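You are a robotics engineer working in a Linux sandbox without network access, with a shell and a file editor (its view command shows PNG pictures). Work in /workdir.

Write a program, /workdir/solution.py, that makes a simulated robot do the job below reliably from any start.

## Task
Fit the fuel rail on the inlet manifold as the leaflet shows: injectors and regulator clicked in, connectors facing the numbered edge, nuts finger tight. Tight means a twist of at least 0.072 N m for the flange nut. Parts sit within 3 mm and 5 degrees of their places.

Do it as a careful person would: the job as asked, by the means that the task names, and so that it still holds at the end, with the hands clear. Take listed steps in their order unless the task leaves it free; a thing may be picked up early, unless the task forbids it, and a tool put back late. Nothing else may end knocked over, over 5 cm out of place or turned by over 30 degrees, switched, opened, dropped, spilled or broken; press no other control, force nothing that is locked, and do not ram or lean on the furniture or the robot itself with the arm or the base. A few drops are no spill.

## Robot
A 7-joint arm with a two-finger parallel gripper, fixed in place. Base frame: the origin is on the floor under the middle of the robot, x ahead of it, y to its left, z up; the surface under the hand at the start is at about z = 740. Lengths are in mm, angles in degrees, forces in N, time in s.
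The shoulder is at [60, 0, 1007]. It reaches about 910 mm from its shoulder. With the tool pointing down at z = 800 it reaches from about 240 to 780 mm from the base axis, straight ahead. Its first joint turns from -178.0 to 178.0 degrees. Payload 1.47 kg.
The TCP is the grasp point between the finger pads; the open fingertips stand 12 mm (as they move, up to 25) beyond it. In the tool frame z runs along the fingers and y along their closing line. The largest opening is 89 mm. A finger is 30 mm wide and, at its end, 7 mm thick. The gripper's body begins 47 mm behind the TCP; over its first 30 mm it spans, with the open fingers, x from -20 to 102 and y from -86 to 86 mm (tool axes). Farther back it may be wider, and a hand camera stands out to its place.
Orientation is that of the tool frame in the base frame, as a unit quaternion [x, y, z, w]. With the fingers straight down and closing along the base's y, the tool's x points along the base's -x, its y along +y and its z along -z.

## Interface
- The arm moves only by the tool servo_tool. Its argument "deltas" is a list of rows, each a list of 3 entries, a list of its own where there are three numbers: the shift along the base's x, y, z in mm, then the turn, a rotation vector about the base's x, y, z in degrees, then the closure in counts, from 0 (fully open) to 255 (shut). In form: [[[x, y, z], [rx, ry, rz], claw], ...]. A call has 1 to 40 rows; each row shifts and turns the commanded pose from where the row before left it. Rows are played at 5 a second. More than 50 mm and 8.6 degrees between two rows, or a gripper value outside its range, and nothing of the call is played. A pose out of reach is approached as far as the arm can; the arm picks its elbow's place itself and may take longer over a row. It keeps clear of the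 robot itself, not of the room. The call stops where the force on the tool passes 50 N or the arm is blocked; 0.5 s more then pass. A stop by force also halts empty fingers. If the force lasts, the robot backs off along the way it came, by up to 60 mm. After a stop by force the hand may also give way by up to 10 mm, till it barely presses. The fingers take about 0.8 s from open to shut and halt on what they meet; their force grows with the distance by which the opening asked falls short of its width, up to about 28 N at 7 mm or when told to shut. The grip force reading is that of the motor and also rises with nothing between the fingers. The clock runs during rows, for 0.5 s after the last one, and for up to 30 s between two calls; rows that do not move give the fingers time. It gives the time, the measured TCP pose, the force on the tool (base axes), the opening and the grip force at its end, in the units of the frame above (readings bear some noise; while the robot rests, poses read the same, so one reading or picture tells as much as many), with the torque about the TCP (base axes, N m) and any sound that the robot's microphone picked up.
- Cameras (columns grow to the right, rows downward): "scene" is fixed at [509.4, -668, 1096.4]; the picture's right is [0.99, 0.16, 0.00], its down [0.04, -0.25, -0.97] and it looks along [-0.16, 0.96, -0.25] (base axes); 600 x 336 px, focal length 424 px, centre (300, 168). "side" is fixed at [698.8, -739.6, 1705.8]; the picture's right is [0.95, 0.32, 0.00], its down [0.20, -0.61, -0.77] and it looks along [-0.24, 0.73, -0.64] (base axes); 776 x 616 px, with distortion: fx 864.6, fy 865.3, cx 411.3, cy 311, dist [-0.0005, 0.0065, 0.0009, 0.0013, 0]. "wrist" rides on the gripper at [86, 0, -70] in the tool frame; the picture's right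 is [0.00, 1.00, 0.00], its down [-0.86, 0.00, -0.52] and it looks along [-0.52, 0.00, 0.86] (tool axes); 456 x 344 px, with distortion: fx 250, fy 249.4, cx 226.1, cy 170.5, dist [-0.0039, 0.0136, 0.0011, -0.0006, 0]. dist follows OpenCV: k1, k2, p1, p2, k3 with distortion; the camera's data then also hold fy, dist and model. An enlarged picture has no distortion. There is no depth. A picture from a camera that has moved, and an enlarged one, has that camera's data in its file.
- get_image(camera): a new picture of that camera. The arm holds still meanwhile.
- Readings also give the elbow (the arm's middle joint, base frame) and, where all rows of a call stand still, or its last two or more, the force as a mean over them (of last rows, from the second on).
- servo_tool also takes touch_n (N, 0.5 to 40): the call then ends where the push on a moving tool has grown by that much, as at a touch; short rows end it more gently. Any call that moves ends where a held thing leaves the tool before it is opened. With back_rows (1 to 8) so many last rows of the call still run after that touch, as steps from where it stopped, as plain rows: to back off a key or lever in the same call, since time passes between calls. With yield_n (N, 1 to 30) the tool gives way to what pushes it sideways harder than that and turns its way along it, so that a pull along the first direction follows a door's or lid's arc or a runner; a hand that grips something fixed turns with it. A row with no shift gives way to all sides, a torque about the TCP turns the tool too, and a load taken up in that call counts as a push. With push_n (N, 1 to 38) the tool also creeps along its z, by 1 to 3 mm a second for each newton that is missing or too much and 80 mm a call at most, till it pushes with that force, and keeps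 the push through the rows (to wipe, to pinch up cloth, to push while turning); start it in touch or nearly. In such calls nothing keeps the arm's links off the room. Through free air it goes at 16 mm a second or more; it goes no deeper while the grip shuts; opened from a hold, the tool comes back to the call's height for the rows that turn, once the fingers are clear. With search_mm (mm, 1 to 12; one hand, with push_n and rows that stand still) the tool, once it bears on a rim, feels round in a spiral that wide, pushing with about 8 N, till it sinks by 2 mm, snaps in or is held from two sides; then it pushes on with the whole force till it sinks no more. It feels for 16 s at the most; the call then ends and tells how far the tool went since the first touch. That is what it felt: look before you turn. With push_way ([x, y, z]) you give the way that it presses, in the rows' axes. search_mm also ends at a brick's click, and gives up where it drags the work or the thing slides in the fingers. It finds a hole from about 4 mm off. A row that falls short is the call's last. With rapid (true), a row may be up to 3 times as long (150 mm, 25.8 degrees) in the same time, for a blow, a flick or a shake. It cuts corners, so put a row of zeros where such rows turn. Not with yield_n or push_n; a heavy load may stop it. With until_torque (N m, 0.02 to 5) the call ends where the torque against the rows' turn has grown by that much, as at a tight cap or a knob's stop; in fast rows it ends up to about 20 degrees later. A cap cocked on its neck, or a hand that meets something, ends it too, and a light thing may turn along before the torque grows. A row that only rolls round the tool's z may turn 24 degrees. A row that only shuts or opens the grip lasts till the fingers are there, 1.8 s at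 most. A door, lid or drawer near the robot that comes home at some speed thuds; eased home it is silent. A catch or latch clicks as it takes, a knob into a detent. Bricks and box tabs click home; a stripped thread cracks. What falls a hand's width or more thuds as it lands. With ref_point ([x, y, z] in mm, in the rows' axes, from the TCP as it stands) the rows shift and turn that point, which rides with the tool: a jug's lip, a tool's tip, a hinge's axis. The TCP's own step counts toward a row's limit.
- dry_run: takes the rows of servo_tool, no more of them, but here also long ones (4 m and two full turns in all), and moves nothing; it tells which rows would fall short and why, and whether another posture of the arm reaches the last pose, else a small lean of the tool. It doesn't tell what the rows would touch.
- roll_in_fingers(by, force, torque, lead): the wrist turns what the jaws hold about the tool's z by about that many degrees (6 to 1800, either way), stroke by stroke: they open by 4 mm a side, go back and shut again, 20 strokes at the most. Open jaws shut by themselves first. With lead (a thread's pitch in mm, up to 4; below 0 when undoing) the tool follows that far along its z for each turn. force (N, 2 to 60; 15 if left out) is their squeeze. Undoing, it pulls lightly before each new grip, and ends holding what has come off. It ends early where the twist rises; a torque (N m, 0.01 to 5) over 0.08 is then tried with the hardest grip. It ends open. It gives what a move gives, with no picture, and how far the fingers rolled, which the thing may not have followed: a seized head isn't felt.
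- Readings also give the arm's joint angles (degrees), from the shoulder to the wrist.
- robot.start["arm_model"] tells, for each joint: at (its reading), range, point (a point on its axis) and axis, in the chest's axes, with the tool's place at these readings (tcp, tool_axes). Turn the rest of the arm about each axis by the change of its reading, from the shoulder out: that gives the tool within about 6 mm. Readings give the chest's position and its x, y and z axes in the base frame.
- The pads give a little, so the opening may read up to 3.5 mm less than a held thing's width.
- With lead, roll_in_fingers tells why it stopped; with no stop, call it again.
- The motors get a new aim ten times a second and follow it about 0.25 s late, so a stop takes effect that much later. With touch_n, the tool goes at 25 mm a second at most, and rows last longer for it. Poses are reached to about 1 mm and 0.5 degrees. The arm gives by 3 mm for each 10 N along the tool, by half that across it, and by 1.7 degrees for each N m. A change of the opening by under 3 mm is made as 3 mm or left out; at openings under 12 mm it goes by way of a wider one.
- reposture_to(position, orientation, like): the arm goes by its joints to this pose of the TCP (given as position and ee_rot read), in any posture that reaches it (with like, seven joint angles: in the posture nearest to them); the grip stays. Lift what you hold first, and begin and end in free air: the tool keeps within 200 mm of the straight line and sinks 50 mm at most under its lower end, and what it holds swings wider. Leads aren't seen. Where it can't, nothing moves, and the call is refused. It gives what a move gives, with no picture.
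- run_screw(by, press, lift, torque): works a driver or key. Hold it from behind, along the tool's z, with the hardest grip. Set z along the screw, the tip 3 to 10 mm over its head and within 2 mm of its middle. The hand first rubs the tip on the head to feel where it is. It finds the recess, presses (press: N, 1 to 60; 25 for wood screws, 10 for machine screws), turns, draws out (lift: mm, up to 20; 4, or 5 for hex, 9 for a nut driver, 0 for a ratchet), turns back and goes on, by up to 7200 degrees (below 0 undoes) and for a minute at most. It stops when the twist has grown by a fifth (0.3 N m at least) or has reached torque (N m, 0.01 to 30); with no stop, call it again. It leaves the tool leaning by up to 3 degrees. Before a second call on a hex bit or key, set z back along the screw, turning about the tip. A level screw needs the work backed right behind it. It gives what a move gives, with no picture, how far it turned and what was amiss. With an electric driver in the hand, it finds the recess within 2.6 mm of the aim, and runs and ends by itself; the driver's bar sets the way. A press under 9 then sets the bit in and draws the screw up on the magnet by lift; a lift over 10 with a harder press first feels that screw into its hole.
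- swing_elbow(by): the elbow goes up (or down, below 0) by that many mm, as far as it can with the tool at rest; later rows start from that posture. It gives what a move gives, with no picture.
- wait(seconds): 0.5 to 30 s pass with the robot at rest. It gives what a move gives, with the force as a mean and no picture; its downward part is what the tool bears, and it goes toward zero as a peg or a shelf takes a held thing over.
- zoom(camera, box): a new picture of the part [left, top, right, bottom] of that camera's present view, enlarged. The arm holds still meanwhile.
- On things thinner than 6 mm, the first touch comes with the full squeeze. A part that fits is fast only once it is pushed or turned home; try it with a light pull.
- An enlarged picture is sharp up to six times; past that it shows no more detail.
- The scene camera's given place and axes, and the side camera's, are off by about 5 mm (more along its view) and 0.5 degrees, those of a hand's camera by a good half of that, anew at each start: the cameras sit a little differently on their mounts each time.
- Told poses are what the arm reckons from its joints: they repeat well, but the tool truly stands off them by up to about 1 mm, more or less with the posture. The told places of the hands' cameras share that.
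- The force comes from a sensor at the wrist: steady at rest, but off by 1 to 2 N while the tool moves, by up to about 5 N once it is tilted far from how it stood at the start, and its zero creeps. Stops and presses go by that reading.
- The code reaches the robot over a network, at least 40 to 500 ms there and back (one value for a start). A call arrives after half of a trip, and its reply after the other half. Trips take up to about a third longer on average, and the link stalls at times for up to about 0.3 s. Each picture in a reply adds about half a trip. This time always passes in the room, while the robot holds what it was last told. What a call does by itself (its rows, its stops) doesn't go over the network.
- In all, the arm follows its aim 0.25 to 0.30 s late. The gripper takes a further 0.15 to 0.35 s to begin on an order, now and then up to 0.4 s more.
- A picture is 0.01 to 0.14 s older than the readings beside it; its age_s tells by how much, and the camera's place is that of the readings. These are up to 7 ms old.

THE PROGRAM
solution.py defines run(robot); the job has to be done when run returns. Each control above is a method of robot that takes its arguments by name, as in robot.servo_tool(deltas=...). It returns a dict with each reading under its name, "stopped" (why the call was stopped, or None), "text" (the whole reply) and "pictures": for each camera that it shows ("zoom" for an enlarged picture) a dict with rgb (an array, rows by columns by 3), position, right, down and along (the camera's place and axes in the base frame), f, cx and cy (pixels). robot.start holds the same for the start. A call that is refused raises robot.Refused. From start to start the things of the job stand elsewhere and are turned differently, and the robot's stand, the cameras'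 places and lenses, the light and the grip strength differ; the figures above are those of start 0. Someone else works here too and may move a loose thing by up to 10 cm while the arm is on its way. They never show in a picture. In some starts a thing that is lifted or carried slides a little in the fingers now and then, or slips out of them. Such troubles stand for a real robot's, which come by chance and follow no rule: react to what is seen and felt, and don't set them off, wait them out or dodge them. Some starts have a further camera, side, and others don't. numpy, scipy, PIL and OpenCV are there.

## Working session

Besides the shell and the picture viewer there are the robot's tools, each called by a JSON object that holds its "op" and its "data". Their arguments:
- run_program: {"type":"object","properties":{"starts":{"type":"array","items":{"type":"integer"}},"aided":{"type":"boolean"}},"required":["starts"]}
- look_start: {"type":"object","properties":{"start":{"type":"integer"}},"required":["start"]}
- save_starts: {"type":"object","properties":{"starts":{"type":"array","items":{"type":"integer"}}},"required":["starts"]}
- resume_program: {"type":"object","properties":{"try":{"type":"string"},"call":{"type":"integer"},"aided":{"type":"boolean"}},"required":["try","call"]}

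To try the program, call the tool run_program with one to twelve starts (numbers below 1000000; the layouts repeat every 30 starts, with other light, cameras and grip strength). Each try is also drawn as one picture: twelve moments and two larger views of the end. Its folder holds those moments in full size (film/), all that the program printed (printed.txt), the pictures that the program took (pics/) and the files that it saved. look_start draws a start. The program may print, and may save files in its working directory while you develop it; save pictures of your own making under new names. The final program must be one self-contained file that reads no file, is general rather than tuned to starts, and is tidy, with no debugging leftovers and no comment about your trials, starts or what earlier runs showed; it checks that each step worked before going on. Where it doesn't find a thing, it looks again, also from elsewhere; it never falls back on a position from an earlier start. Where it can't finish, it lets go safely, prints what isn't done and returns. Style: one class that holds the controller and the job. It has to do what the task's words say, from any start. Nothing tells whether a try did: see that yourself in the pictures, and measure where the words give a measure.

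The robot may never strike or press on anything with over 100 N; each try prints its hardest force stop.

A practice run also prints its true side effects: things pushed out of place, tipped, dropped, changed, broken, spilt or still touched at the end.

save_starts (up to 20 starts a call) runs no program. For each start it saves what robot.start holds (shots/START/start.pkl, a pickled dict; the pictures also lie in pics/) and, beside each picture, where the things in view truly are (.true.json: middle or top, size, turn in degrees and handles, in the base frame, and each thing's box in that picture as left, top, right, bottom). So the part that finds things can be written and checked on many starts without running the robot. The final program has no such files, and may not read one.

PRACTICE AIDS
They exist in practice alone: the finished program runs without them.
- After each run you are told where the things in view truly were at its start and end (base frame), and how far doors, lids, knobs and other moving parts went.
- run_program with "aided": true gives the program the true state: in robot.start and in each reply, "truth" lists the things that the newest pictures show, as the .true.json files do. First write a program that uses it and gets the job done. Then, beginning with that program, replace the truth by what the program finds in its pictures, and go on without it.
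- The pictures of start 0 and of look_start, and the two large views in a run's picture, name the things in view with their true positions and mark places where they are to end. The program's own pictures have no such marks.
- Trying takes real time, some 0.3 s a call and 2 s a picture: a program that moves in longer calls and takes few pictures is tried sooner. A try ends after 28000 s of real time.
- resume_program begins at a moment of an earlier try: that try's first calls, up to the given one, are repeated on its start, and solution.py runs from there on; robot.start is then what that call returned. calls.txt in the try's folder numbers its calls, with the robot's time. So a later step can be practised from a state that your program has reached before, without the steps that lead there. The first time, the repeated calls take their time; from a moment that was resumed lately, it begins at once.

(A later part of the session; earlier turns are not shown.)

```bash
cd /workdir && sed -n 830,1270p job.py
```

```text
        depths = apply(inv(view.pose), centres)[:, 2]
        for pixel, depth, radius in zip(project(view, centres), depths, balls[:, 3]):
            if depth > 40 and radius < 20:
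                cv2.circle(view.seen, np.int32(pixel).tolist(), int((radius + 5) * view.f / depth), 0, -1)
        view.open = view.seen
        if self.table is not None:
            view.maps = classify(view.rgb, self.table)
        return view

    def all_of(self, kind, fixed=False):
        return [item for item in self.things if item.kind == kind and item.fixed == fixed]

    def uncovered(self, view, kind):
        """Where in the view a thing of this kind could show, and nothing known could be taken for it."""
        mask = view.seen.copy()
        for item in self.things:
            alike = 'block' in item.kind if 'block' in kind else kind in TINY and item.kind in ('injector', 'regulator', 'rail', 'leaflet')
            for solid in SHAPES[item.kind] if item.fixed or item.kind != kind else ():
                corners = apply(item.pose, solid.corners)
                if alike or (item.fixed and (corners[:, 2].max() > TABLE + 30 or kind == 'leaflet')):
                    paint(mask, project(view, corners), 0)
        return cv2.erode(mask, np.ones((3, 3), np.uint8))

    def find_leaflet(self, views):
        """The leaflet stands behind the manifold, with paper inside its border and none outside."""
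        edge = [(x, 0, 0) for x in range(-200, 201, 25)] + [(x, 0, z) for x in (-210, 210) for z in range(10, 150, 20)]
        inward = np.array([(0, 0, 1) if z == 0 else (-np.sign(x), 0, 0) for x, _, z in edge])
        inner = apply(turn(x=-30), edge + 7 * inward)
        outer = np.where(inward[:, 2:] > 0, np.array(edge) - [0, 9, 0], apply(turn(x=-30), edge - 9 * inward))
        x, y, yaw = np.array(list(product(range(-300, 301, 12), range(120, 381, 8), range(-45, 46, 3)))).T
        poses = self.manifold.pose @ shift(x, y) @ turn(z=yaw)
        scores = np.zeros(len(poses))
        for view in views:
            view.open = self.uncovered(view, 'leaflet')
            signed = (view.maps['paper'] - 0.5) * view.open
            for batch in np.array_split(np.arange(len(poses)), 8):
                inside, outside = (sample(signed, view, apply(poses[batch], points)) for points in (inner, outer))
                scores[batch] += np.minimum(inside, -outside).sum(1) + (inside - outside).sum(1) / 2
        leaflet = thing('leaflet', poses[scores.argmax()], fixed=True)
        return fit(leaflet, views, (20, 20, 0.05, 0.01, 0.01, 10), reach=12, colours=['paper'])

    def in_sight(self, item, views):
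        corners = apply(item.pose, CORNERS[item.kind])
        return np.max([sample(view.seen, view, corners) for view in views], axis=0).mean() > 0.9

    def search(self, kind, views, centre, half, floor=TABLE):
        """The things of a kind that the views show within a square, the likeliest first."""
        look = LOOKS[kind]
        step = float(np.clip(min(RADIUS[kind] / 10, half / 80), 1, 2.5))
        margin = int(2 * RADIUS[kind] / step) + 14
        grid = level_grid(np.array([centre[0], centre[1], floor + look.height]), half, step)
        for view in views:
            view.open = self.uncovered(view, kind)
        maps = mosaic(views, [view.open for view in views], look.colours, grid)
        maps = {colour: np.pad(values, margin) for colour, values in maps.items()}
        main = maps[look.colours[0]]
        origin = grid[0, 0] - [margin * step, margin * step, look.height]
        poses = [turn(z=yaw) @ resting(kind, rest) for rest in look.rests for yaw in look.yaws]
        stencils = [stencil(kind, pose, step) for pose in poses]
        size = len(stencils[0][look.colours[0]]) // 2
        blur = min(RADIUS[kind] / 4, 20) / step
        seeds = cv2.GaussianBlur(main, (0, 0), blur) - cv2.blur(main, (int(10 * blur) | 1,) * 2)
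        if self.bench is not None:
            on_bench = np.zeros_like(main)
            paint(on_bench, (self.bench - origin[:2]) / step, 1)
            seeds *= on_bench
        found = []
        for _ in range(look.tries):
            row, column = np.unravel_index(seeds.argmax(), seeds.shape)
            if seeds.max() < 0.15:
                break
            top, left = max(row - margin, 0), max(column - margin, 0)
            window = np.s_[top:row + margin + 1, left:column + margin + 1]
            guesses = []
            for group in np.split(np.arange(len(poses)), len(look.rests)):
                matches = [cv2.minMaxLoc(sum(cv2.matchTemplate(maps[colour][window], weights, cv2.TM_CCORR)
                                             for colour, weights in stencils[i].items())) for i in group]
                best = np.argmax([match[1] for match in matches])
                _, score, _, (x, y) = matches[best]
                if score > 0.25:
                    item = thing(kind, shift(*origin + step * np.array([left + x + size, top + y + size, 0])) @ poses[group[best]])
                    item.match = score
                    guesses.append(fit(item, views, self.slack(kind, half), reach=np.clip(RADIUS[kind] / 8, 4, 20)))
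            if guesses:
                item = max(guesses, key=lambda guess: evidence(guess, views))
                found.append(item)
                for solid, image in product(SHAPES[kind], (main, seeds)):
                    paint(image, (apply(item.pose, solid.corners) - origin)[:, :2] / step, 0)
            cv2.circle(seeds, (int(column), int(row)), int(3 * blur), 0, -1)
            if guesses and item.match > 0.6 and look.count == 1:
                break
        return sorted(found, key=lambda item: -item.match)

    @staticmethod
    def slack(kind, half):
        if kind in PINCHES and half < 300:
            return (10, 10, 3, 20, 20, 20)
        return (10, 10, 0.5, 3, 3, 20) if kind in DEPTHS else (20, 20, 0.05, 0.01, 0.01, 10)

    def outline_bench(self, views, centre):
        """The outline of the table, as the hull of the large patches of its colour."""
        grid = level_grid(np.array([centre[0], centre[1], TABLE]), 900, 4)
        bare = mosaic(views, [view.seen for view in views], ['table'], grid)['table']
        patches = cv2.morphologyEx(np.uint8(bare > 0.5), cv2.MORPH_OPEN, np.ones((3, 3), np.uint8))
        _, labels, stats, _ = cv2.connectedComponentsWithStats(patches)
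        large = np.uint8((stats[labels, cv2.CC_STAT_AREA] > 600) & (labels > 0))
        self.bench = cv2.convexHull(np.float32(grid[cv2.dilate(large, np.ones((13, 13), np.uint8)) > 0][:, :2]))[:, 0]

    def scan(self, views, centre):
        """Lists the loose things that the views show."""
        for kind in ('injector block', 'regulator block', 'rail', 'regulator', 'injector'):
            found = self.search(kind, views, centre, 750)
            for item in found:
                item.doubt = 1 if self.believable(item, views) else 40
                item.doubt += 25 * sum(norm(middle(item) - point) < 10 for point in self.mirages)
            self.things += sorted(found, key=lambda item: item.doubt)[:LOOKS[kind].count - len(self.all_of(kind, True))]
        step = 1.5
        grid = level_grid(np.array([centre[0], centre[1], TABLE + 12]), 750, step)
        masks = [self.uncovered(view, 'nut') for view in views]
        scores, brightness = spots(mosaic(views, masks, ['grey', 'grey tint', 'light', 'table', 'wood', 'blue'], grid), step)
        on_bench = np.zeros_like(scores)
        paint(on_bench, (self.bench - grid[0, 0, :2]) / step, 1)
        scores *= on_bench
        if self.slipped_at is not None:
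            scores *= 1 + 0.7 * ramp(norm((grid - self.slipped_at)[..., :2], axis=2), 160, 60) * ramp(scores, 0.6, 0.3)
        for point in self.mirages:
            scores[norm((grid - point)[..., :2], axis=2) < 10] *= 0.6
        for spare in range(-sum(2 - len(self.all_of(kind, fixed=True)) for kind in TINY), 2 + self.tries):
            peak = np.unravel_index(scores.argmax(), scores.shape)
            if scores[peak] > (0.15 if spare < 0 or self.tries > 2 else 0.3):
                item = thing('nut' if brightness[peak] > 0.25 else 'spacer', shift(*grid[peak][:2], TABLE))
                item.doubt = 1 + 60 * ramp(scores[peak], 0.65, 0.2)
                self.things.append(item)
            scores[norm(grid - grid[peak], axis=2) < 15] = 0

    def believable(self, item, views):
        return item.match > 0.35 and item.score > 0.3 and self.in_sight(item, views)

    def look(self, point, half, attitude=None, sides=(0,), skip=None):
        """Enlarged views of a point from nearly above, if possible with the tool turned to this attitude.

        sides: for each view, the angle by which the camera stands to the side.
        """
        bearing = self.bearing(point)
        attitudes = [downward(bearing + yaw, lean) for yaw in range(-135, 136, 45) for lean in (0, 15, 30)]
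        costs = [12 + norm(spin(self.tool, pose)) / 30 for pose in attitudes]
        if attitude is not None:
            attitudes.append(frame(*attitude[:3, :3].T))
            costs.append(0)
        choices = list(product(range(len(attitudes)), (10, 17, 25, 32), (135, 160, 200, 250, 320)))
        index, angle, span = (np.array(column) for column in zip(*choices))
        turned = np.array(attitudes)[index]
        spread = np.degrees(np.arctan(0.7 * half / span))
        costs = np.array(costs)[index] + span / 40 + 40 * ramp(31 - angle + spread, 32, 42)
        costs += 20 * ramp(angle + spread, 42, 52)
        stations = []
        for side in sides:
            rays = unit(np.stack([-np.tan(np.radians(angle)), 0 * angle + np.tan(np.radians(side)), 1 + 0 * angle], 1))
            rays = (turned[:, :3, :3] @ rays[..., None])[..., 0]
            stations.append(shift(*(point - rays * span[:, None]).T) @ turned @ shift(*-CAMERA[:3, 3]))
            sightline = point - rays[:, None] * np.arange(30, 135, 15)[:, None]
            costs += 20 * ramp(self.room(sightline, 0, self.others(skip)).min(1), half / 3, 0)
            costs += (np.degrees(np.arccos(-rays[:, 2])) / 10) ** 2 / len(sides)
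            costs += np.where(self.clearance(stations[-1], self.gap, self.things, True) > 12, 0, np.inf)
        for poses in stations:
            costs = self.rate(poses, self.gap, self.things, costs, most=10)
        if not np.isfinite(costs.min()):
            raise RuntimeError('no place to look from')
        views = []
        for pose in sorted((poses[costs.argmin()] for poses in stations), key=lambda p: norm(p - self.tool)):
            self.travel(pose)
            views.append(self.picture(point, half))
        return views

    def find_ring(self, point, radius, sign=1, reach=4):
        view, = self.look(point, radius + reach + 8)
        return ring(view, point, radius, reach, sign)

    def find_manifold(self):
        """Sweeps the camera round, first toward the front, until the blue plate is in sight."""
        start = self.bearing(self.tool[:3, 3])
        self.reposture(self.lookout(np.clip(start, -80, 80)))
        self.things, views = [], []
        for swing in (0, 35, 70, -35, 105, -70, 140):
            self.travel(self.lookout(start - np.copysign(1, start) * swing))
            views.append(self.picture())
            self.table = table_colour([view.rgb for view in views])
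            for view in views:
                view.maps = classify(view.rgb, self.table)
            for item in self.search('manifold', views, self.shoulder, 850):
                facing = item.pose[:3, 1] @ unit(item.pose[:3, 3] - self.shoulder)
                if item.match > 0.45 and facing > 0.4:
                    item.fixed = True
                    self.manifold, self.things = item, [item]
                    return
        raise RuntimeError('the manifold is not in sight')

    def calibrate(self):
        """Finds how the camera sits on the hand, and the manifold's place, from its bosses and studs."""
        views = []
        for x, yaws in ((-70, (0, 100, 200)), (70, (160, 60, -20))):
            for yaw in yaws:
                self.travel(self.manifold.pose @ shift(x, -15, 215) @ downward(yaw + 10 * (self.tries % 3)))
                views.append(self.picture())
        first = self.manifold.pose

        def poses(values):
            return shift(*values[:3]) @ turn(*values[3:6]), first @ shift(*values[6:9]) @ turn(z=values[9])

        def misses(values):
            mount, manifold = poses(values)
            pairs = [(apply(inv(told @ mount) @ manifold, mark), ray) for told, mark, ray in sightings]
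            return np.concatenate([(local - ray * local[2])[:2] for local, ray in pairs]
                                  + [values / [20, 20, 20, 2, 2, 2, 50, 50, 3, 20]])

        values = np.zeros(10)
        for reach, marks in ((12, [(b, BORE, 1) for b in BOSSES]),
                             (2, [(b, BORE, 1) for b in BOSSES] + [(s, 3, -1) for s in STUDS])):
            sightings = []
            for view, (mark, radius, sign) in product(views, marks):
                centre = ring(view, apply(self.manifold.pose, mark), radius, reach, sign)
                if centre is not None:
                    local = apply(inv(view.pose), centre)
                    sightings.append((view.told, mark, local / local[2]))
            if len(sightings) < 8:
                raise RuntimeError('the bosses are not in sight')
            result = least_squares(misses, values, loss='soft_l1', f_scale=0.3)
            values = result.x
            self.mount, self.manifold.pose = poses(values)
            for view in views:
                view.pose = view.told @ self.mount
        if np.median(abs(result.fun)) > 0.6:
            raise RuntimeError('the bosses do not match the manifold')

    def survey(self):
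        """Looks over the whole table and lists all that lies on it."""
        centre = self.manifold.pose[:3, 3]
        stations = [(side, 580, 1060, 31) for side in (-48, -16, 16, 48)] + [(side, 390, 1060, 24) for side in (42, 0, -42)]
        mirror = 1 if wrap(self.bearing(self.tool[:3, 3]) - self.bearing(centre)) < 0 else -1
        views, swing = [], (0, 0, 12, -12, 26, -26)[self.tries % 6]
        for side, radius, height, lean in stations:
            bearing = np.clip(self.bearing(centre) + mirror * side + swing, 6 - SWIVEL, SWIVEL - 6)
            self.travel(self.polar(bearing, radius, height) @ downward(bearing, lean))
            views.append(self.picture())
        self.outline_bench(views, centre)
        self.things = [item for item in self.things if item.fixed and item.kind != 'leaflet']
        self.things.append(self.find_leaflet(views))
        self.scan(views, centre)

    def sight_tabs(self, rail, attitude):
        """Measures an upright rail by the holes in its tabs, and tells whether both were found."""
        if rail.pose[2, 2] < 0.98:
            return False
        views = [self.look(apply(rail.pose, tab), 60, attitude, skip=rail)[0] for tab in TABS]
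        guess = fit(thing('rail', rail.pose), views, (10, 10, 0.3, 0.3, 0.3, 5))
        holes = [ring(view, apply(guess.pose, tab), 5.15, 3) for view, tab in zip(views, TABS)]
        if holes[0] is None or holes[1] is None:
            return False
        rail.pose = shift(*np.mean(holes, 0)) @ turn(z=heading(holes[1] - holes[0])) @ shift(*-np.mean(TABS, 0))
        return True

    @staticmethod
    def sight_bore(part, views, floor):
        """Measures a nut or spacer that stands on an end by its bore, and tells whether that was found."""
        for kind, (height, radius) in TINY.items():
            mouths = [ring(view, np.array([*middle(part)[:2], floor + height]), radius, 13) for view in views]
            if all(mouth is not None for mouth in mouths) and norm(mouths[0] - mouths[1]) < 2.5:
                rims = [ring(view, mouth, 8, 1, -1) for view, mouth in zip(views, mouths)]
                flange_up = kind == 'nut' and all(rim is not None and norm(rim - mouth) < 1 for rim, mouth in zip(rims, mouths))
                part.kind, part.pose = kind, shift(*np.mean(mouths, 0)) @ (turn(x=180) if flange_up else shift(z=-height))
                return True
        return False

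    def examine(self, part, attitude=None):
        """Measures a loose part closely, and tells whether it is there."""
        self.spread(FULL_GAP)
        centre = middle(part)
        if part.kind != 'rail':
            views = self.look(centre, max(RADIUS[part.kind] + 16, 32), attitude, (-15, 15), part)
        elif not self.tries and not part.moves and self.sight_tabs(part, attitude):
            return True
        else:
            views = [view for x in (-110, 90) for view in self.look(apply(part.pose, (x, 0, 22)), 120, attitude, (-15, 15), part)]
        supports = [item for item in self.things if item.kind not in PINCHES]
        floors = [TABLE] + [z for z in (TABLE + 8, TABLE + 21)
                            if part.kind != 'rail' and self.room(np.array([[*centre[:2], z]]), 0, supports)[0] < 10]
        if part.kind in TINY and any(self.sight_bore(part, views, floor) for floor in floors):
            return True
        if part.kind in TINY:
            guesses = [on_side(kind, views, centre, floor) for kind, floor in product(TINY, floors)]
            best = max((guess for guess in guesses if guess.score > 1), key=lambda guess: guess.score, default=None)
        else:
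            guesses = []
            for floor in floors:
                found = [(norm((middle(item) - centre)[:2]), item) for item in self.search(part.kind, views, centre, RADIUS[part.kind] + 25, floor)
                         if self.believable(item, views)]
                guesses += [item for away, item in sorted(found, key=lambda pair: pair[0])[:1] if away < 20 + 20 * (part.kind == 'rail')]
            best = max(guesses, key=lambda guess: evidence(guess, views), default=None)
        if best is None:
            return False
        if best.kind == 'regulator':
            reverse = thing(best.kind, best.pose @ shift(z=59.5) @ turn(x=180))
            best = max(best, fit(reverse, views, self.slack(best.kind, 0)), key=lambda guess: evidence(guess, views))
        part.kind, part.pose = best.kind, best.pose
        if part.kind in DEPTHS:
            settle(part, views)
        elif part.kind == 'rail':
            self.sight_tabs(part, attitude)
        return True

    def standing(self, kind, pose, attitude=None):
        """The injector or regulator that stands about at this pose, measured closely, or None."""
        centre = apply(pose, MIDDLE[kind])
        self.spread(FULL_GAP)
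        known = [item for item in self.things if item.kind == kind and norm(middle(item) - centre) < 25]
        self.things = [item for item in self.things if all(item is not other for other in known)]
        part = thing(kind, pose, fixed=True)
        self.things.append(part)
        views = self.look(centre, RADIUS[kind] + 16, attitude, (-15, 15), part)
        colours = LOOKS[kind].colours[:1]
        guesses = [fit(thing(kind, pose @ turn(z=yaw)), views, (5, 5, 0.05, 0.01, 0.01, 20), colours=colours)
                   for yaw in range(0, 360, 40 if kind == 'injector' else 360)]
        part.pose = max(guesses, key=lambda guess: evidence(guess, views)).pose
        leaning = fit(thing(kind, part.pose), views, (5, 5, 2, 5, 5, 20), 4, colours=colours)
        fit(leaning, views, (5, 5, 2, 5, 5, 20), 2.5, colours=colours, sharp=True)
        fit(part, views, (5, 5, 2, 0.01, 0.01, 20), 2.5, colours=colours, sharp=True)
        if leaning.score > part.score + 0.05 and leaning.pose[2, 2] > np.cos(np.radians(10)):
            part.pose, part.score = leaning.pose, leaning.score
        if part.score > 0.7:
            part.pose[2, 3] = pose[2, 3]
            return part
        self.things = self.others(part) + [item for item in known if not item.fixed]
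        return None

    # ------------------------------------------------------------ planning grips

    def grips(self, part, up, limit):
        """Ways to take a part, the best first.

        up: the direction that is to point up where it is put. limit: how far the tool may lean from that.
        """
        choices, upright = [], limit == 0
        openings = ((30, 0), (20, 3)) if part.askew else ((14, 0), (7, 5))
        for point, directions, width, cost in PINCHES[part.kind]:
            if width + openings[0][0] > FULL_GAP:
                continue
            centre = apply(part.pose, point)
            tools, costs = [np.empty((0, 4, 4))], [[]]
            for direction in directions:
                closing = part.pose[:3, :3] @ direction
                skew = 0 if directions is AROUND else np.sort(abs(direction))[1]
                if abs(closing[2]) > (0.3 if directions is AROUND else 0.7) or (upright and skew + abs(up @ closing) > 0.02):
                    continue
                down = -up if upright else unit(closing * closing[2] - UP)
                lean, across, depth = np.array(list(product(
                    [0] if upright else (0, -7, 7, -15, 15, -22, 22, -30, 30, -42, 42, -50, 50, -58, 58),
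                    [0] if upright else (0, -5, 5, -9, 9, -12, 12), (2.7, 3.5, 4.5, 6, 9, 13)))).T
                base = frame(np.cross(closing, down), closing, down, centre)
                tools.append(base @ turn(y=lean) @ shift(across, 0, depth - fingertip(width)))
                costs.append(cost + 12 * abs(closing[2]) + 14 * skew + abs(lean) / 30 + abs(across) / 10
                             + 10 * ramp(np.minimum(depth, 15 - abs(across)), 7, 2) + depth / 20)
            tools, costs = np.concatenate(tools), np.concatenate(costs)
            tilts = np.degrees(np.arccos(np.clip(-tools[:, :3, 2] @ up, -1, 1)))
            tips = [(x, y, fingertip(width)) for x in (-14, 14) for y in (-width / 2 - 7, width / 2 + 7)]
            fine = (tilts < limit + 1) & (apply(tools, tips)[..., 2].min(1) > TABLE + (2.4 if part.kind == 'nut' else 1.8))
            tools, costs = tools[fine], (costs + 6 * ramp(tilts, 35, 60) + np.maximum(tilts - STEEPEST, 0))[fine]
            balls = hand_balls(width)
            costs[self.room(apply(tools, balls[:, :3]), balls[:, 3], [part]).min(1) < -1.9] = np.inf
            for miss in self.misses if len(tools) else ():
                alike = abs(tools[:, :3, 1] @ miss[:3, 1]) * (tools[:, :3, 2] @ miss[:3, 2])
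                costs += 10 * (norm((tools - miss)[:, :3, 3], axis=1) < 25) * ramp(alike, 0.85, 1)
            for spare, extra in openings:
                rated = self.rate(tools, width + spare, self.others(part), costs + extra, 200, 'aslant')
                choices += [Record(tool=tools[i], width=width, gap=width + spare, cost=rated[i])
                            for i in np.flatnonzero(np.isfinite(rated))]
        return sorted(choices, key=lambda grip: grip.cost)

    def pair(self, part, places, costs=0.0, limit=61):
        """The best grip with which the part can also be put at one of these places, or None."""
        best, tried, carry = None, [], places @ inv(part.pose)
        for grip in self.grips(part, carry[0, 2, :3], limit) if len(places) else ():
            if len(tried) == 30 or (best and grip.cost > best.cost - 3):
                break
            if any(norm(spin(grip.tool, other.tool)) < 7 and grip.width == other.width for other in tried):
                continue
            tried.append(grip)
            rated = grip.cost + self.rate(carry @ grip.tool, grip.gap, self.others(part), costs, 10, 'straight')
            if np.isfinite(rated.min()) and (best is None or rated.min() < best.cost):
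                best = Record(part=part, grip=grip, place=places[rated.argmin()], cost=rated.min(), aside=False)
        return best

    def free_places(self, part, attitude):
        """Poses in this attitude, but for the yaw, on bare table where the part would be easy to take; and their costs."""
        side, radius, yaw = np.array(list(product(range(-66, 67, 6), range(300, 641, 40), range(0, 360, 30)))).T
        bearing = np.clip(self.bearing(self.manifold.pose[:3, 3]) + side, 15 - SWIVEL, SWIVEL - 15)
        places = self.polar(bearing, radius, TABLE) @ turn(z=yaw) @ resting(part.kind, frame(*attitude[:3, :3].T))
        balls = part_balls(part.kind)
        points = apply(places, balls[:, :3])
        edges = unit(np.roll(self.bench, -1, 0) - self.bench)
        inward = np.column_stack([-edges[:, 1], edges[:, 0]])
        inside = (points[..., :2] @ inward.T - (self.bench * inward).sum(1)).min((1, 2)) > 75
        wide = self.room(points, balls[:, 3] + (10 if part.kind == 'rail' else 40), self.others(part)).min(1)
        costs = 20 * ramp(wide, 30, 0) + norm(points.mean(1) - middle(part), axis=1) / 100 + abs(radius - 480) / 40
        costs += 10 * ramp(abs(bearing), 65, 85) + 15 * part.moves * ramp(norm(points.mean(1) - middle(part), axis=1), 150, 50)
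        if part.kind in DEPTHS:
            costs += 15 * ramp(abs(abs(wrap(heading(places[:, :3, 2]) - bearing)) - 110), 20, 50)
        best = np.argsort(np.where(inside & (wide > 0), costs, np.inf))[:min(150, (inside & (wide > 0)).sum())]
        return places[best], costs[best]

    def lowest_place(self, part, attitude, hold, gap):
        """The best free place for a part with this pose in the tool's frame, as low as the hand gets; and its cost."""
        places, costs = self.free_places(part, attitude)
        if not len(places):
            raise RuntimeError('no bare spot on the table')
        places = shift(z=max(0, 3 - headroom(places[0] @ inv(hold), gap))) @ places
        costs = self.rate(places @ inv(hold), gap, self.others(part), costs, 10, 'straight')
        return places[costs.argmin()], costs.min()

    def plan_aside(self, part):
        """How to lay a part where it is easy to take; an injector or the regulator flat on its side, if that can be."""
        attitudes = [part.pose]
        if part.kind in DEPTHS:
            roll = -heading(-part.pose[2, :2])
            attitudes.insert(0, turn(y=90) @ turn(z=180 * round(roll / 180) if part.kind == 'injector' else roll))
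        for attitude in attitudes:
            plan = self.pair(part, *self.free_places(part, attitude))
            if plan:
                plan.aside, plan.cost = True, plan.cost / 2 + 45 + 30 * part.moves
                return plan
        return None

    def plan_askew(self, part):
        """How to lay aside an injector that can only be taken askew, so that the closing fingers turn it."""
        centre, plans = middle(part), []
        for yaw in (20, -20):
            turned = thing(part.kind, shift(*centre) @ turn(z=yaw) @ shift(*-centre) @ part.pose)
            turned.askew = True
            plan = self.plan_aside(turned)
            if plan:
                plan.part, plan.place = part, plan.place @ inv(turned.pose) @ part.pose
                plans.append(plan)
```

```bash
cd /workdir && sed -n 1270,1725p job.py
```

```text
                plans.append(plan)
        return min(plans, key=lambda plan: plan.cost, default=None)

    def plan_righting(self, part):
        """How to turn a part that fell over back up, as far as the hand can lean, and lay it aside.

        A rail on its back is first turned onto its side.
        """
        options, top = [], Y if part.kind == 'rail' and part.pose[2, 2] < -0.5 else Z
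        for grip in self.grips(part, part.pose[:3, :3] @ top, 180):
            hold = inv(grip.tool) @ part.pose
            up = hold[:3, :3] @ top
            lean = min(np.degrees(np.arccos(np.clip(-up[2], -1, 1))), 66 if part.kind == 'rail' else STEEPEST)
            attitude = turn(x=180) @ turn(*lean * unit(np.cross(Z, up))) @ frame(*hold[:3, :3].T)
            rest = resting(part.kind, attitude)
            fall = apply(rest, MIDDLE[part.kind])[2] + max(0, -headroom(shift(z=TABLE) @ rest @ inv(hold), grip.gap))
            options.append((grip.cost + (fall - 10) * (2 if part.kind == 'rail' else 0.5), grip, attitude, hold))
        for cost, grip, attitude, hold in sorted(options, key=lambda option: option[0])[:12]:
            place, strain = self.lowest_place(part, attitude, hold, grip.gap)
            if np.isfinite(strain):
                return Record(part=part, grip=grip, place=place, cost=45 + (cost + strain) / 4, aside=True)
        return None

    def plan(self, part, places):
        """How to bring a part to one of the places: at once, or by first laying it aside."""
        plan = self.pair(part, places, limit=61 if part.kind in DEPTHS else 0)
        if plan and plan.cost < 45:
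            return plan
        fallen = part.kind not in DEPTHS and part.pose[2, 2] < 0.9
        detour = (fallen and self.plan_righting(part)) or self.plan_aside(part)
        if not plan and not detour and part.kind == 'injector':
            return self.plan_askew(part)
        return min(filter(None, (plan, detour)), key=lambda p: p.cost, default=None)

    def plan_here(self, part, places):
        """How to take a part that stands in a hole or on a stud from above, for one of the places."""
        plan = self.pair(part, places, limit=0) or (self.pair(part, places, limit=31) if part.kind in DEPTHS else None)
        if plan is None:
            raise RuntimeError(f'the {part.kind} cannot be taken where it stands')
        return plan

    # ------------------------------------------------------------ handling

    def reach(self, part, grip):
        """Brings the open fingers around a part, and returns the shift that leads back out."""
        out = self.way_out(grip.tool[None], grip.gap, self.others(part), True)[0][0]
        self.spread(grip.gap)
        self.travel(shift(*out) @ grip.tool)
        stopped = self.follow([shift(*22 * unit(out)) @ grip.tool], step=10, touch_n=5)
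        if not stopped or norm((grip.tool - self.tool)[:3, 3]) < 25:
            self.follow([grip.tool], step=3, touch_n=4)
        if norm((grip.tool - self.tool)[:3, 3]) > 2.5:
            self.back_out(grip, out, 'the fingers met something beside the part')
        return out

    def back_out(self, grip, out, why):
        self.misses.append(grip.tool)
        self.set_gap(grip.gap)
        self.follow([shift(*out) @ grip.tool], step=10)
        raise RuntimeError(why)

    def take(self, part, grip):
        """Grips a part, and returns the shift that leads back out."""
        out = self.reach(part, grip)
        self.set_gap(0)
        if abs(self.gap - grip.width) > 3:
            self.back_out(grip, out, f'the fingers missed the {part.kind}')
        offset = apply(inv(grip.tool), self.tool[:3, 3]) * [1, 0, 1]
        self.held = Record(kind=part.kind, grip=shift(*-offset) @ inv(grip.tool) @ part.pose, home=part.pose,
                           width=self.gap, opening=grip.gap, firm=True)
        self.things = self.others(part)
        return out

    def tool_for(self, place):
        return place @ inv(self.held.grip)

    def release(self, fixed=False):
        """Lets go and leaves upward; if one finger lies under the part, first back along the fingers."""
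        held, self.held = self.held, None
        item = thing(held.kind, self.tool @ held.grip, fixed)
        self.things.append(item)
        if abs(self.tool[2, 1]) > 0.75:
            self.set_gap(held.width + 7)
            self.move_by(-45 * self.tool[:3, 2])
        else:
            self.set_gap(held.opening)
        self.rise(45)
        return item

    def put_down(self, place):
        goal = self.tool_for(place)
        self.travel(shift(z=45) @ goal)
        self.follow([shift(z=-np.clip(headroom(goal, self.gap), 2, 15)) @ goal], step=2.5, touch_n=3)
        return self.release()

    def insert(self, place, depth):
        """Lowers the held part by depth into or onto its place, and feels round where it meets the rim."""
        goal = self.tool_for(place)
        self.travel(shift(z=depth + 14) @ goal)
        self.clicked = False
        if not self.follow([shift(z=-6) @ goal], step=2.5, touch_n=3):
            raise RuntimeError(f'the {self.held.kind} passed by its place')
        caught = max(3, depth - 8)
        for feel in ({'yield_n': 1.5}, {'search_mm': 5}, {'yield_n': 1.5}, None):
            print('  ins', np.round((self.tool - goal)[:3, 3], 1), np.round(spin(goal, self.tool), 1), self.reply['contact_force'])
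            off = (self.tool - goal)[:3, 3]
            if off[2] > depth + 3 or norm(off[:2]) > 4:
                break
            if off[2] < (3 if feel else caught):
                return
            if off[2] < caught and 'search_mm' in feel:
                self.play(jiggle() + STILL * 4, push_n=9, push_way=[0, 0, -1])
            elif feel:
                self.play(STILL * 14, push_n=6, push_way=[0, 0, -1], **feel)
        raise RuntimeError(f'the {self.held.kind} did not go into its place')

    def choose(self, kind, places):
        """Finds a part, measures it closely and plans how to bring it to one of the places."""
        for _ in range(8):
            plans = filter(None, [self.plan(part, places) for part in self.all_of(kind)])
            plan = min(plans, key=lambda p: p.cost + 2 * p.part.doubt, default=None)
            unsure = [item for item in self.things if item.doubt and (item.kind == kind or {item.kind, kind} == set(TINY))]
            if plan is None and not unsure:
                break
            part = plan.part if plan else min(unsure, key=lambda item: item.doubt)
            self.mirages.append(middle(part))
            if self.examine(part, plan.grip.tool if plan and not plan.aside and self.tries % 3 < 2 else None):
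                self.mirages.pop()
                part.doubt = 0
                plan = self.plan(part, places) if part.kind == kind else None
                if plan:
                    return plan
            else:
                self.things = self.others(part)
                if part.doubt < 10:
                    raise RuntimeError(f'the {part.kind} is not where it was seen')
        raise RuntimeError(f'no {kind} can be taken')

    def pick_up(self, plan):
        """Picks up a part, and lays it aside if that is the plan."""
        print('  plan', round(plan.cost, 1), plan.aside)
        out = self.take(plan.part, plan.grip)
        self.move_by(out)
        if plan.aside:
            self.put_down(plan.place).moves = plan.part.moves + 1

    def fetch(self, kind, places):
        """Picks up a part in a grip that serves for one of the places, and returns that place."""
        for _ in range(4):
            plan = self.choose(kind, places)
            self.pick_up(plan)
            if not plan.aside:
                return plan.place
        raise RuntimeError(f'the {kind} does not come to lie where it can be taken')

    def clear_block(self, block):
        """Lays aside the injectors that lie on the block."""
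        for part in self.all_of('injector'):
            if self.room(middle(part)[None], 0, [block])[0] < 25 and self.examine(part):
                plan = apply(part.pose, CORNERS[part.kind])[:, 2].min() > TABLE + 10 and self.plan_aside(part)
                if plan:
                    self.pick_up(plan)

    def clear_front(self):
        """Lays aside the nuts and the regulator where the fitted rail would be in the hand's way."""
        for part in self.all_of('nut') + self.all_of('spacer') + self.all_of('regulator'):
            near = self.room(middle(part)[None], RADIUS[part.kind], [self.manifold])[0] < 20
            if near and part.doubt < 20 and self.examine(part):
                self.things.append(thing('rail', self.on_manifold(RAIL_SEAT), fixed=True))
                easy = any(grip.cost < 28 for grip in self.grips(part, UP, 61))
                self.things.pop()
                plan = not easy and self.plan_aside(part)
                if plan:
                    self.pick_up(plan)

    def block_places(self, block, seat):
        """The poses of an injector in the block's free holes from which it can be taken from above, and one that stands there."""
        view, = self.look(middle(block) + 11 * UP, RADIUS[block.kind] * 0.8, skip=block)
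        guesses = apply(block.pose, HOLES)
        holes = [ring(view, guess, BORE, 12) for guess in guesses]
        free = np.array([hole is not None for hole in holes])
        if free.sum() < 2:
            raise RuntimeError('the holes of the injector block are not in sight')
        mouths = np.array([hole for hole in holes if hole is not None])
        self.things = [item for item in self.things if not (item.fixed and item.kind == 'injector' and item.pose[2, 3] < TABLE + 20)]
        tips = guesses[~free] + (mouths - guesses[free]).mean(0) - DEPTHS['injector'] * UP
        parts = [self.standing('injector', shift(*tip)) for tip in tips]
        if self.tries:
            self.clear_block(block)
        places = np.concatenate([shift(*mouth - DEPTHS['injector'] * UP) @ turn(z=np.arange(0, 360, 15)) for mouth in mouths])
        farther = shift(*20 * unit((places[:, :3, 3] - self.shoulder) * [1, 1, 0]).T) @ places
        usable = np.zeros(len(places), bool)
        for hold in shift(z=50) @ downward(np.array([90, -90])):
            strain = self.solve(farther @ hold)[1] + self.solve(seat[None] @ hold)[1]
            usable |= np.isfinite(self.rate(places @ hold, 35, self.things, strain, len(places), 'straight'))
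        return places[usable], next(filter(None, parts), None)

    def stand_up(self, kind, seats):
        """Stands a part in its seat, however turned, or an injector in the block if that serves. Returns its pose."""
        places = seats[0] @ turn(z=np.arange(-120, 121, 15)) if kind == 'injector' else seats
        for block in self.all_of('injector block') if kind == 'injector' and self.tries % 6 != 5 else ():
            holes, part = self.block_places(block, seats[0])
            if part:
                return part.pose
            places = holes if len(holes) else places
        place = self.fetch(kind, places)
        self.insert(place, DEPTHS[kind])
        part = self.release(fixed=True)
        part.pose = shift(*place[:3, 3]) @ turn(z=heading(part.pose[:3, 0]))
        return part.pose

    def press(self, force):
        """Pushes straight down and eases off."""
        z = self.tool.copy()
        self.play(STILL * 20, push_n=force, push_way=[0, 0, -1], yield_n=4)
        print('  press', self.clicked, np.round((self.tool - z)[:3, 3], 1), np.round(spin(z, self.tool), 1), self.reply['contact_force'], self.reply['moment'])
        self.lower(-12, 5)

    def click_in(self):
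        """Presses the held part home and lets go. It is fast if it clicked or resists a light pull."""
        if not self.clicked:
            self.press(21)
        z = self.tool.copy()
        resists = self.lower(-4, 6)
        print('  pull', resists, np.round((self.tool - z)[:3, 3], 1), self.reply['contact_force'])
        if not resists:
            self.lower(10, 3)
        self.release(fixed=True)
        return self.clicked or resists

    def thumb_in(self, part):
        """Presses on a part's top with the shut fingers, harder than a grip can, and tells whether it clicked."""
        top = apply(part.pose, (0, 0, CORNERS[part.kind][:, 2].max()))
        poses = shift(*top + fingertip(0) * UP) @ downward(np.arange(0, 360, 15))
        self.spread(0)
        thumb = poses[self.rate(poses, 0, self.others(part)).argmin()]
        self.travel(shift(z=20) @ thumb)
        self.follow([shift(z=-12) @ thumb], step=2, touch_n=3)
        self.press(32)
        self.rise(30)
        return self.clicked

    # ------------------------------------------------------------ the job

    def on_manifold(self, point, yaws=0.0):
        return self.manifold.pose @ shift(*point) @ turn(z=yaws)

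    def plug_in(self, kind, mouth, yaws):
        """Clicks an injector or the regulator into the hole with this mouth, turned to one of the yaws."""
        hole, fast, pressed = self.find_ring(mouth, BORE), False, False
        seats = shift(*(mouth if hole is None else hole) - DEPTHS[kind] * UP) @ turn(z=yaws)
        pose = seats[0]
        if hole is not None or not self.standing(kind, pose):
            self.replace(kind, apply(pose, MIDDLE[kind]), None)
            pose = self.stand_up(kind, seats)
        for _ in range(6):
            part = self.standing(kind, pose, self.tool if fast else None)
            if part is None:
                raise RuntimeError(f'the {kind} does not stand where it was put')
            seated = norm((part.pose - seats[0])[:3, 3]) < 10
            error = wrap(yaws[0] - heading(part.pose[:3, 0])) if len(yaws) == 1 else 0.0
            print('  off', np.round((part.pose - seats[0])[:3, 3], 1), round(error, 1))
            if pressed and abs(error) < 3.2:
                if fast:
                    return
                fast = pressed = self.thumb_in(part)
                continue
            plan = self.plan_here(part, seats)
            self.take(part, plan.grip)
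            if seated and not pressed and abs(error) < 10:
                self.clicked = False
                pose = shift(*part.pose[:3, 3]) @ turn(z=heading(part.pose[:3, 0]) + error)
                self.follow([self.tool_for(pose)], until_torque=0.4)
            else:
                self.rise(35)
                self.insert(plan.place, DEPTHS[kind])
                pose = plan.place
            fast, pressed = self.click_in(), True
        raise RuntimeError(f'the {kind} is not clicked in straight')

    def fit_injector(self, boss):
        self.plug_in('injector', apply(self.manifold.pose, boss), [heading(self.manifold.pose[:3, 0])])

    def stud_top(self, stud):
        top = self.find_ring(apply(self.manifold.pose, stud), 3, -1, 3)
        if top is None:
            raise RuntimeError('a stud is not in sight')
        return top

    def replace(self, kind, point, item):
        """Puts the item, if there is one, in the list instead of the things of its kind at this point."""
        self.things = [other for other in self.things if other.kind != kind or norm(middle(other) - point) > 25]
        self.things += [item] if item else []
        return item

    def spacer_on(self, stud):
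        """The spacer on a stud, known by the mouth of its bore, or None."""
        mouth = apply(self.manifold.pose, (*stud[:2], SPACER_TOP))
        self.spread(FULL_GAP)
        found = any(ring(view, mouth, TINY['spacer'][1], 2) is not None for view in self.look(mouth, 25, sides=(-15, 15)))
        return self.replace('spacer', mouth, thing('spacer', shift(*mouth - 20 * UP), fixed=True) if found else None)

    def fit_spacer(self, stud):
        if not self.spacer_on(stud):
            length = stud[2] - POST_TOP
            self.insert(self.fetch('spacer', shift(*self.stud_top(stud) - length * UP) @ ANY_YAW), length)
            self.release(fixed=True)
            if not self.spacer_on(stud):
                raise RuntimeError('the spacer is not on its stud')

    def rail_on(self, seat):
        """The rail on the manifold, measured closely at its tabs, or None."""
        self.spread(FULL_GAP)
        rail, views = thing('rail', shift(z=8) @ seat, fixed=True), []
        self.replace('rail', middle(rail), rail)
        for tab in TABS:
            views += self.look(apply(seat, tab * [1, 0.5, 1]), 50, sides=(-15, 15), skip=rail)
        fit(rail, views, (10, 10, 20, 20, 10, 10), reach=10)
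        print('  rail', round(rail.score, 2), np.round(apply(rail.pose, TABS) - apply(seat, TABS), 1).tolist())
        self.things = self.others(rail)
        return self.replace('rail', middle(rail), rail if rail.score > 0.45 else None)

    def fit_rail(self):
        seat = self.on_manifold(RAIL_SEAT)
        rail = self.rail_on(seat) if self.tries else None
        for _ in range(3):
            if rail:
                off = apply(rail.pose, TABS) - apply(seat, TABS)
                if abs(off[:, :2]).max() < 2.5 and off[:, 2].max() < 2.5:
                    return
                self.take(rail, self.plan_here(rail, seat[None]).grip)
                self.rise(35)
            else:
                if self.tries < 4:
                    self.clear_front()
                self.fetch('rail', seat[None])
            self.insert(seat, STUDS[0][2] - SPACER_TOP)
            self.press(15)
            self.release(fixed=True)
            rail = self.rail_on(seat)
            if rail is None:
                break
        raise RuntimeError('the rail does not sit on the spacers')

    def nut_on(self, stud):
        """The nut on a stud, measured closely, or None if the red tab shows round the stud."""
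        point = apply(self.manifold.pose, (*stud[:2], TAB_TOP + PILOT / 2))
        self.spread(FULL_GAP)
        views = self.look(point + 5 * UP, 25, sides=(-15, 15))
        bare = np.mean([sample(view.maps['red'], view, point + 7.2 * AROUND) for view in views])
        nut = fit(thing('nut', shift(*point), fixed=True), views, (2, 2, 8, 0.01, 0.01, 0.01), 4, colours=['grey'])
        print('  nut', round(bare, 2), round(nut.score, 2), np.round(nut.pose[:3, 3] - point + PILOT / 2 * UP, 1))
        return self.replace('nut', point, nut if bare < 0.4 else None)

    def run_down(self, nut, travel):
        """Rolls a nut down its thread by at most this travel, and tells whether it came finger tight."""
        grip = self.plan_here(nut, nut.pose[None]).grip
        self.reach(nut, grip)
        left, stopped = 360 * travel / PITCH, None
        while left > 0 and not stopped:
            stopped = self.note(self.robot.roll_in_fingers(by=min(1800, left + 10), force=15, torque=TWIST, lead=PITCH))
            left -= max(self.reply['fingers rolled'], 100)
            print('  rolled', left, stopped, np.round((self.tool - grip.tool)[:3, 3], 1))
        self.set_gap(0)
        tight = self.play([(0 * UP, -1.5 * UP)] * 14 + STILL, until_torque=TWIST)
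        print('  tight', tight, self.gap, self.reply['moment'])
        tight = 'torque' in str(tight) and self.gap > 11
        self.set_gap(grip.gap)
        self.rise(40)
        return tight

    def fit_nut(self, stud):
        nut = self.nut_on(stud)
        if not nut:
            self.insert(self.fetch('nut', shift(*self.stud_top(stud) - PILOT * UP) @ ANY_YAW), PILOT)
            self.release(fixed=True)
            nut = self.nut_on(stud)
        tight = False
        for _ in range(4):
            if not nut:
                break
            height = (inv(self.manifold.pose) @ nut.pose)[2, 3] - TAB_TOP
            if tight and height < 3:
                return
            tight = self.run_down(nut, np.clip(height + 1.5, 1.5, 9.5))
            nut = self.nut_on(stud)
        raise RuntimeError('the nut is not tight on its stud')

    def fit_regulator(self):
        rail, = self.all_of('rail', fixed=True)
        self.plug_in('regulator', apply(rail.pose, SOCKET), np.arange(0, 360, 15))

    def let_go(self):
        """Lays what the hand holds on the bare table, and brings the hand clear."""
        if self.held:
            self.held.firm = False
        self.play(STILL * 4)
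        if self.held and self.gap > 3:
            self.rise(30)
            attitude = self.held.home
            if self.held.kind in DEPTHS and attitude[2, 2] > 0.9:
                attitude = turn(*50 * (attitude @ inv(self.held.grip))[:3, 1]) @ attitude
            part = thing(self.held.kind, self.tool @ self.held.grip)
            self.put_down(self.lowest_place(part, attitude, self.held.grip, self.held.opening)[0])
        else:
            self.held = None
            self.set_gap(self.gap + 10)
            self.rise(40 if self.tool[2, 3] < 1000 else 0)
        self.spread(FULL_GAP)

    def take_stock(self):
        """Frees the hand and finds where everything is."""
        if self.bench is None:
            self.find_manifold()
            self.calibrate()
        else:
            self.let_go()
        self.survey()

    def attempt(self, step, *arguments):
        """Runs a step, and takes stock anew whenever it goes wrong. Tells whether it worked in the end."""
        for self.tries in range(12):
            try:
                if self.tries or self.bench is None:
                    self.take_stock()
                step(*arguments)
                self.slipped_at = None
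                return True
            except (RuntimeError, self.robot.Refused) as trouble:
                print(f'Trying again: {trouble}.')
        return False

    def withdraw(self):
        """Leaves the hand empty and high over the table."""
        for _ in range(3):
            try:
                self.let_go()
                self.travel(self.lookout(self.bearing(self.tool[:3, 3])))
                return
            except (RuntimeError, self.robot.Refused) as trouble:
                print(f'The hand is not clear yet: {trouble}.')

    def run(self):
        steps = [(f'injector {number}', self.fit_injector, boss) for number, boss in enumerate(BOSSES, 1)]
        steps += [(f'spacer {number}', self.fit_spacer, stud) for number, stud in enumerate(STUDS, 1)]
        steps += [('rail', self.fit_rail)]
        steps += [(f'nut {number}', self.fit_nut, stud) for number, stud in enumerate(STUDS, 1)]
        steps += [('regulator', self.fit_regulator)]
        while steps and self.attempt(*steps[0][1:]):
            steps.pop(0)
        self.withdraw()
        print('Not fitted: ' + ', '.join(name for name, *_ in steps) + '.' if steps else 'All parts are fitted.')


def run(robot):
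    FuelRailJob(robot).run()
```

```bash
cd /workdir && cat harness.py && cat lg.sh && ls runs | tail -20 && cat dev_rail2.py
```

```text
import sys,time,pickle,traceback,os
sys.path.insert(0,'/workdir')
import numpy as np, cv2, job
from job import *
from t_see import draw,terr,NAMES
def r1(x): return np.round(np.asarray(x,float),1).tolist()
def desc(t):
    return f"{t.kind}@{r1(middle(t))} ax{np.round(t.pose[:3,2],2).tolist()} yaw{heading(t.pose[:3,0]):.1f} m{getattr(t,'match',0):.2f} s{t.score:.2f}"
class Spy:
    def __init__(s,r): s.r=r; s.n=0; s.start=r.start; s.Refused=r.Refused; s.truth=None
    def __getattr__(s,k):
        f=getattr(s.r,k)
        def g(**kw):
            s.n+=1; o=f(**kw)
            if o.get('truth'): s.truth=o['truth']
            return o
        return g
class Dbg(FuelRailJob):
    def log(s,*a):
        with open('log.txt','a') as f: print(f"[{s.robot.n} {s.reply['time']:.0f}s]",*a,file=f)
    def setup(s): s.views=[]; s.calls=[]; s.depth=0; s.t0=time.time()
    def develop(s,p,tool,gap):
        v=super().develop(p,tool,gap); s.views.append(dict(pic={k:p[k] for k in ('rgb','right','down','along','position','f','cx','cy')},tool=tool,gap=gap,n=s.robot.n,truth=s.robot.truth,things=pickle.dumps(s.things),held=pickle.dumps(s.held))); return v
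    def note(s,r):
        s.reply=r; o=r['stopped']
        if (o and 'changed by as much' not in o and 'it sank' not in o) or r.get('heard'): s.log('   !',(o or '')[:60],r.get('heard'),[k[:30] for k in r if 'reach' in k],r['position'],'F',r['contact_force'],'gap',r['finger_gap'])
        s.calls.append((s.robot.n,{k:v for k,v in r.items() if k not in ('pictures','truth')}))
        return super().note(r)
    def travel(s,g,**k):
        try: super().travel(g,**k)
        finally:
            q=s.solve(s.tool[None])[0][0]; d=np.array(s.reply['joint angles'])-q
            if abs(d).max()>60: s.log('   posture',r1(s.reply['joint angles']),r1(q))
    def alltruth(s): return [t for d in s.views[-7:] if d['truth'] for t in (d['truth']['things'] if isinstance(d['truth'],dict) else d['truth'])]
    def state(s): return {k:getattr(s,k) for k in ('things','mount','table','bench','manifold','held','claw','mirages','misses','tries','slipped_at','clicked','arm','chest','shoulder','lens')}
    def snap(s): pickle.dump(s.state(),open(f'state_{s.robot.n}.pkl','wb'))
    def dump(s):
        pickle.dump(dict(views=s.views,calls=s.calls,**s.state()),open('views.pkl','wb')); print('real',round(time.time()-s.t0),'calls',s.robot.n,'pics',len(s.views),'cpu',round(time.process_time()))
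def wrap_(name,after=None,snap=False):
    if not hasattr(FuelRailJob,name): return
    def f(s,*a,**k):
        if snap: s.snap(); s.log('>>',name,*[r1(x) if isinstance(x,np.ndarray) and x.ndim==1 else x for x in a if isinstance(x,str) or (isinstance(x,np.ndarray) and x.ndim==1)])
        o=getattr(FuelRailJob,name)(s,*a,**k)
        if after: s.log(name,after(s,o,*a))
        return o
    setattr(Dbg,name,f)
wrap_('find_manifold',lambda s,o:desc(s.manifold))
wrap_('calibrate',lambda s,o:(r1(s.mount[:3,3]),np.round(spin(np.eye(4),s.mount),2).tolist(),r1(s.manifold.pose[:3,3]),r1(heading(s.manifold.pose[:3,0]))))
wrap_('survey',lambda s,o,*a:' '.join(f'{t.kind[:3]}{terr(t,s.alltruth()):.0f}'+(f'({t.doubt:.0f})' if t.doubt>1 else '') for t in s.things if not t.fixed))
def tv(s,kind,c):
    T=s.robot.truth
    if not T: return ''
    T=[t for t in (T['things'] if isinstance(T,dict) else T) if t['name']==NAMES.get(kind,kind)]
    if not T: return 'no truth'
    t=min(T,key=lambda t:norm(c-t['centre']));return f"T{r1(t['centre']-c)} y{t['yaw']:.0f} t{t['tilt']}"
def cen(kind,P): return apply(P,(CORNERS[kind].min(0)+CORNERS[kind].max(0))/2)
wrap_('examine',lambda s,o,p,*a:f'{o} {desc(p)} {tv(s,p.kind,cen(p.kind,p.pose))}')
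wrap_('standing',lambda s,o,k,P,*a:f'{o and desc(o)} {tv(s,k,cen(k,o.pose if o else P))}')
def _ih(s,o):
    P=s.tool@s.held.grip;return f'{tv(s,s.held.kind,cen(s.held.kind,P))} vs y{heading(P[:3,0]):.0f} t{np.degrees(np.arccos(min(1,P[2,2]))):.0f} #{len(s.views)-1}'
wrap_('spacer_on',lambda s,o,*a:bool(o))
wrap_('find_ring',lambda s,o,p,*a:o if o is None else r1(o-p))
wrap_('take',lambda s,o,p,g:f'{p.kind} gap {s.gap} w {g.width} cost {g.cost:.1f} z {np.round(g.tool[:3,2],2).tolist()} err {r1((s.tool-g.tool)[:3,3])}')
#wrap_('insert',lambda s,o,p,d:r1((s.tool@s.held.grip-p)[:3,3]))
wrap_('put_down',lambda s,o,p:r1((o.pose-p)[:3,3]))
for n in ('fit_injector','fit_spacer','fit_rail','fit_nut','fit_regulator'): wrap_(n,None,True)
def make(robot,state=None):
    sp=Spy(robot)
    job.print=lambda *a:(J.log(*a),str(a[0]).startswith(' ') or print(sp.n,str(a[0]).replace('Trying again: ','').replace('the ','')[:44],end='; '))
    if state is None:
        J=Dbg.__new__(Dbg); J.setup(); J.__init__(sp)
    else:
        J=Dbg.__new__(Dbg); J.setup(); J.robot=sp; J.__dict__.update(pickle.load(open('/workdir/runs/'+state,'rb'))); [J.__dict__.setdefault(k,v) for k,v in dict(misses=[],tries=0,clicked=False,slipped_at=None).items()]
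        for t in J.things: t.__dict__.setdefault('doubt',0.);t.__dict__.setdefault('moves',0);t.__dict__.setdefault('askew',False)
        J.mirages=[m for m in J.mirages if not isinstance(m,tuple)]
        sp.n=int(state.split('_')[-1][:-4]); J.note(sp.wait(seconds=.5))
    return J
def guard(J,f):
    try: f()
    except Exception: J.log(traceback.format_exc());print(traceback.format_exc()[-150:])
    finally: J.dump()
#!/bin/bash
# lg.sh RUN from to [width]
awk -v a=$2 -v b=$3 '/^\[/{n=substr($1,2)+0} n>=a&&n<=b' runs/$1/log.txt | grep -v "^  \|^Traceback\|^$" | sed 's/ [0-9]*s\]/]/; s/\.0\b//g; s/, /,/g; s/ m0.00 s1.00//; s/stopped in row//' | cut -c1-${4:-170}
027_start87
027_start88
027_start89
028_start60
028_start68
028_start79
028_start88
029_start24
030_start67
030_start72
030_start73
030_start77
030_start84
030_start88
030_start89
031_start67
031_start72
031_start73
031_start77
032_start77
import sys; sys.path.insert(0,'/workdir')
from dev_mess2 import *
import glob
def run(robot):
    s=int(os.getcwd().split('start')[-1]);J=make(robot,glob.glob(f'/workdir/runs/030_start{s}/state_*.pkl')[0].split('runs/')[1])
    def go():
        seat=J.on_manifold(RAIL_SEAT)
        for J.tries in (1,2):
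            try:
                if J.tries>1: J.take_stock()
                J.fetch('rail',seat[None]);J.log('HELD',desc(thing('rail',J.tool@J.held.grip)));print('held');break
            except RuntimeError as e: print(e);J.log(e)
        J.withdraw()
    guard(J,go)
```

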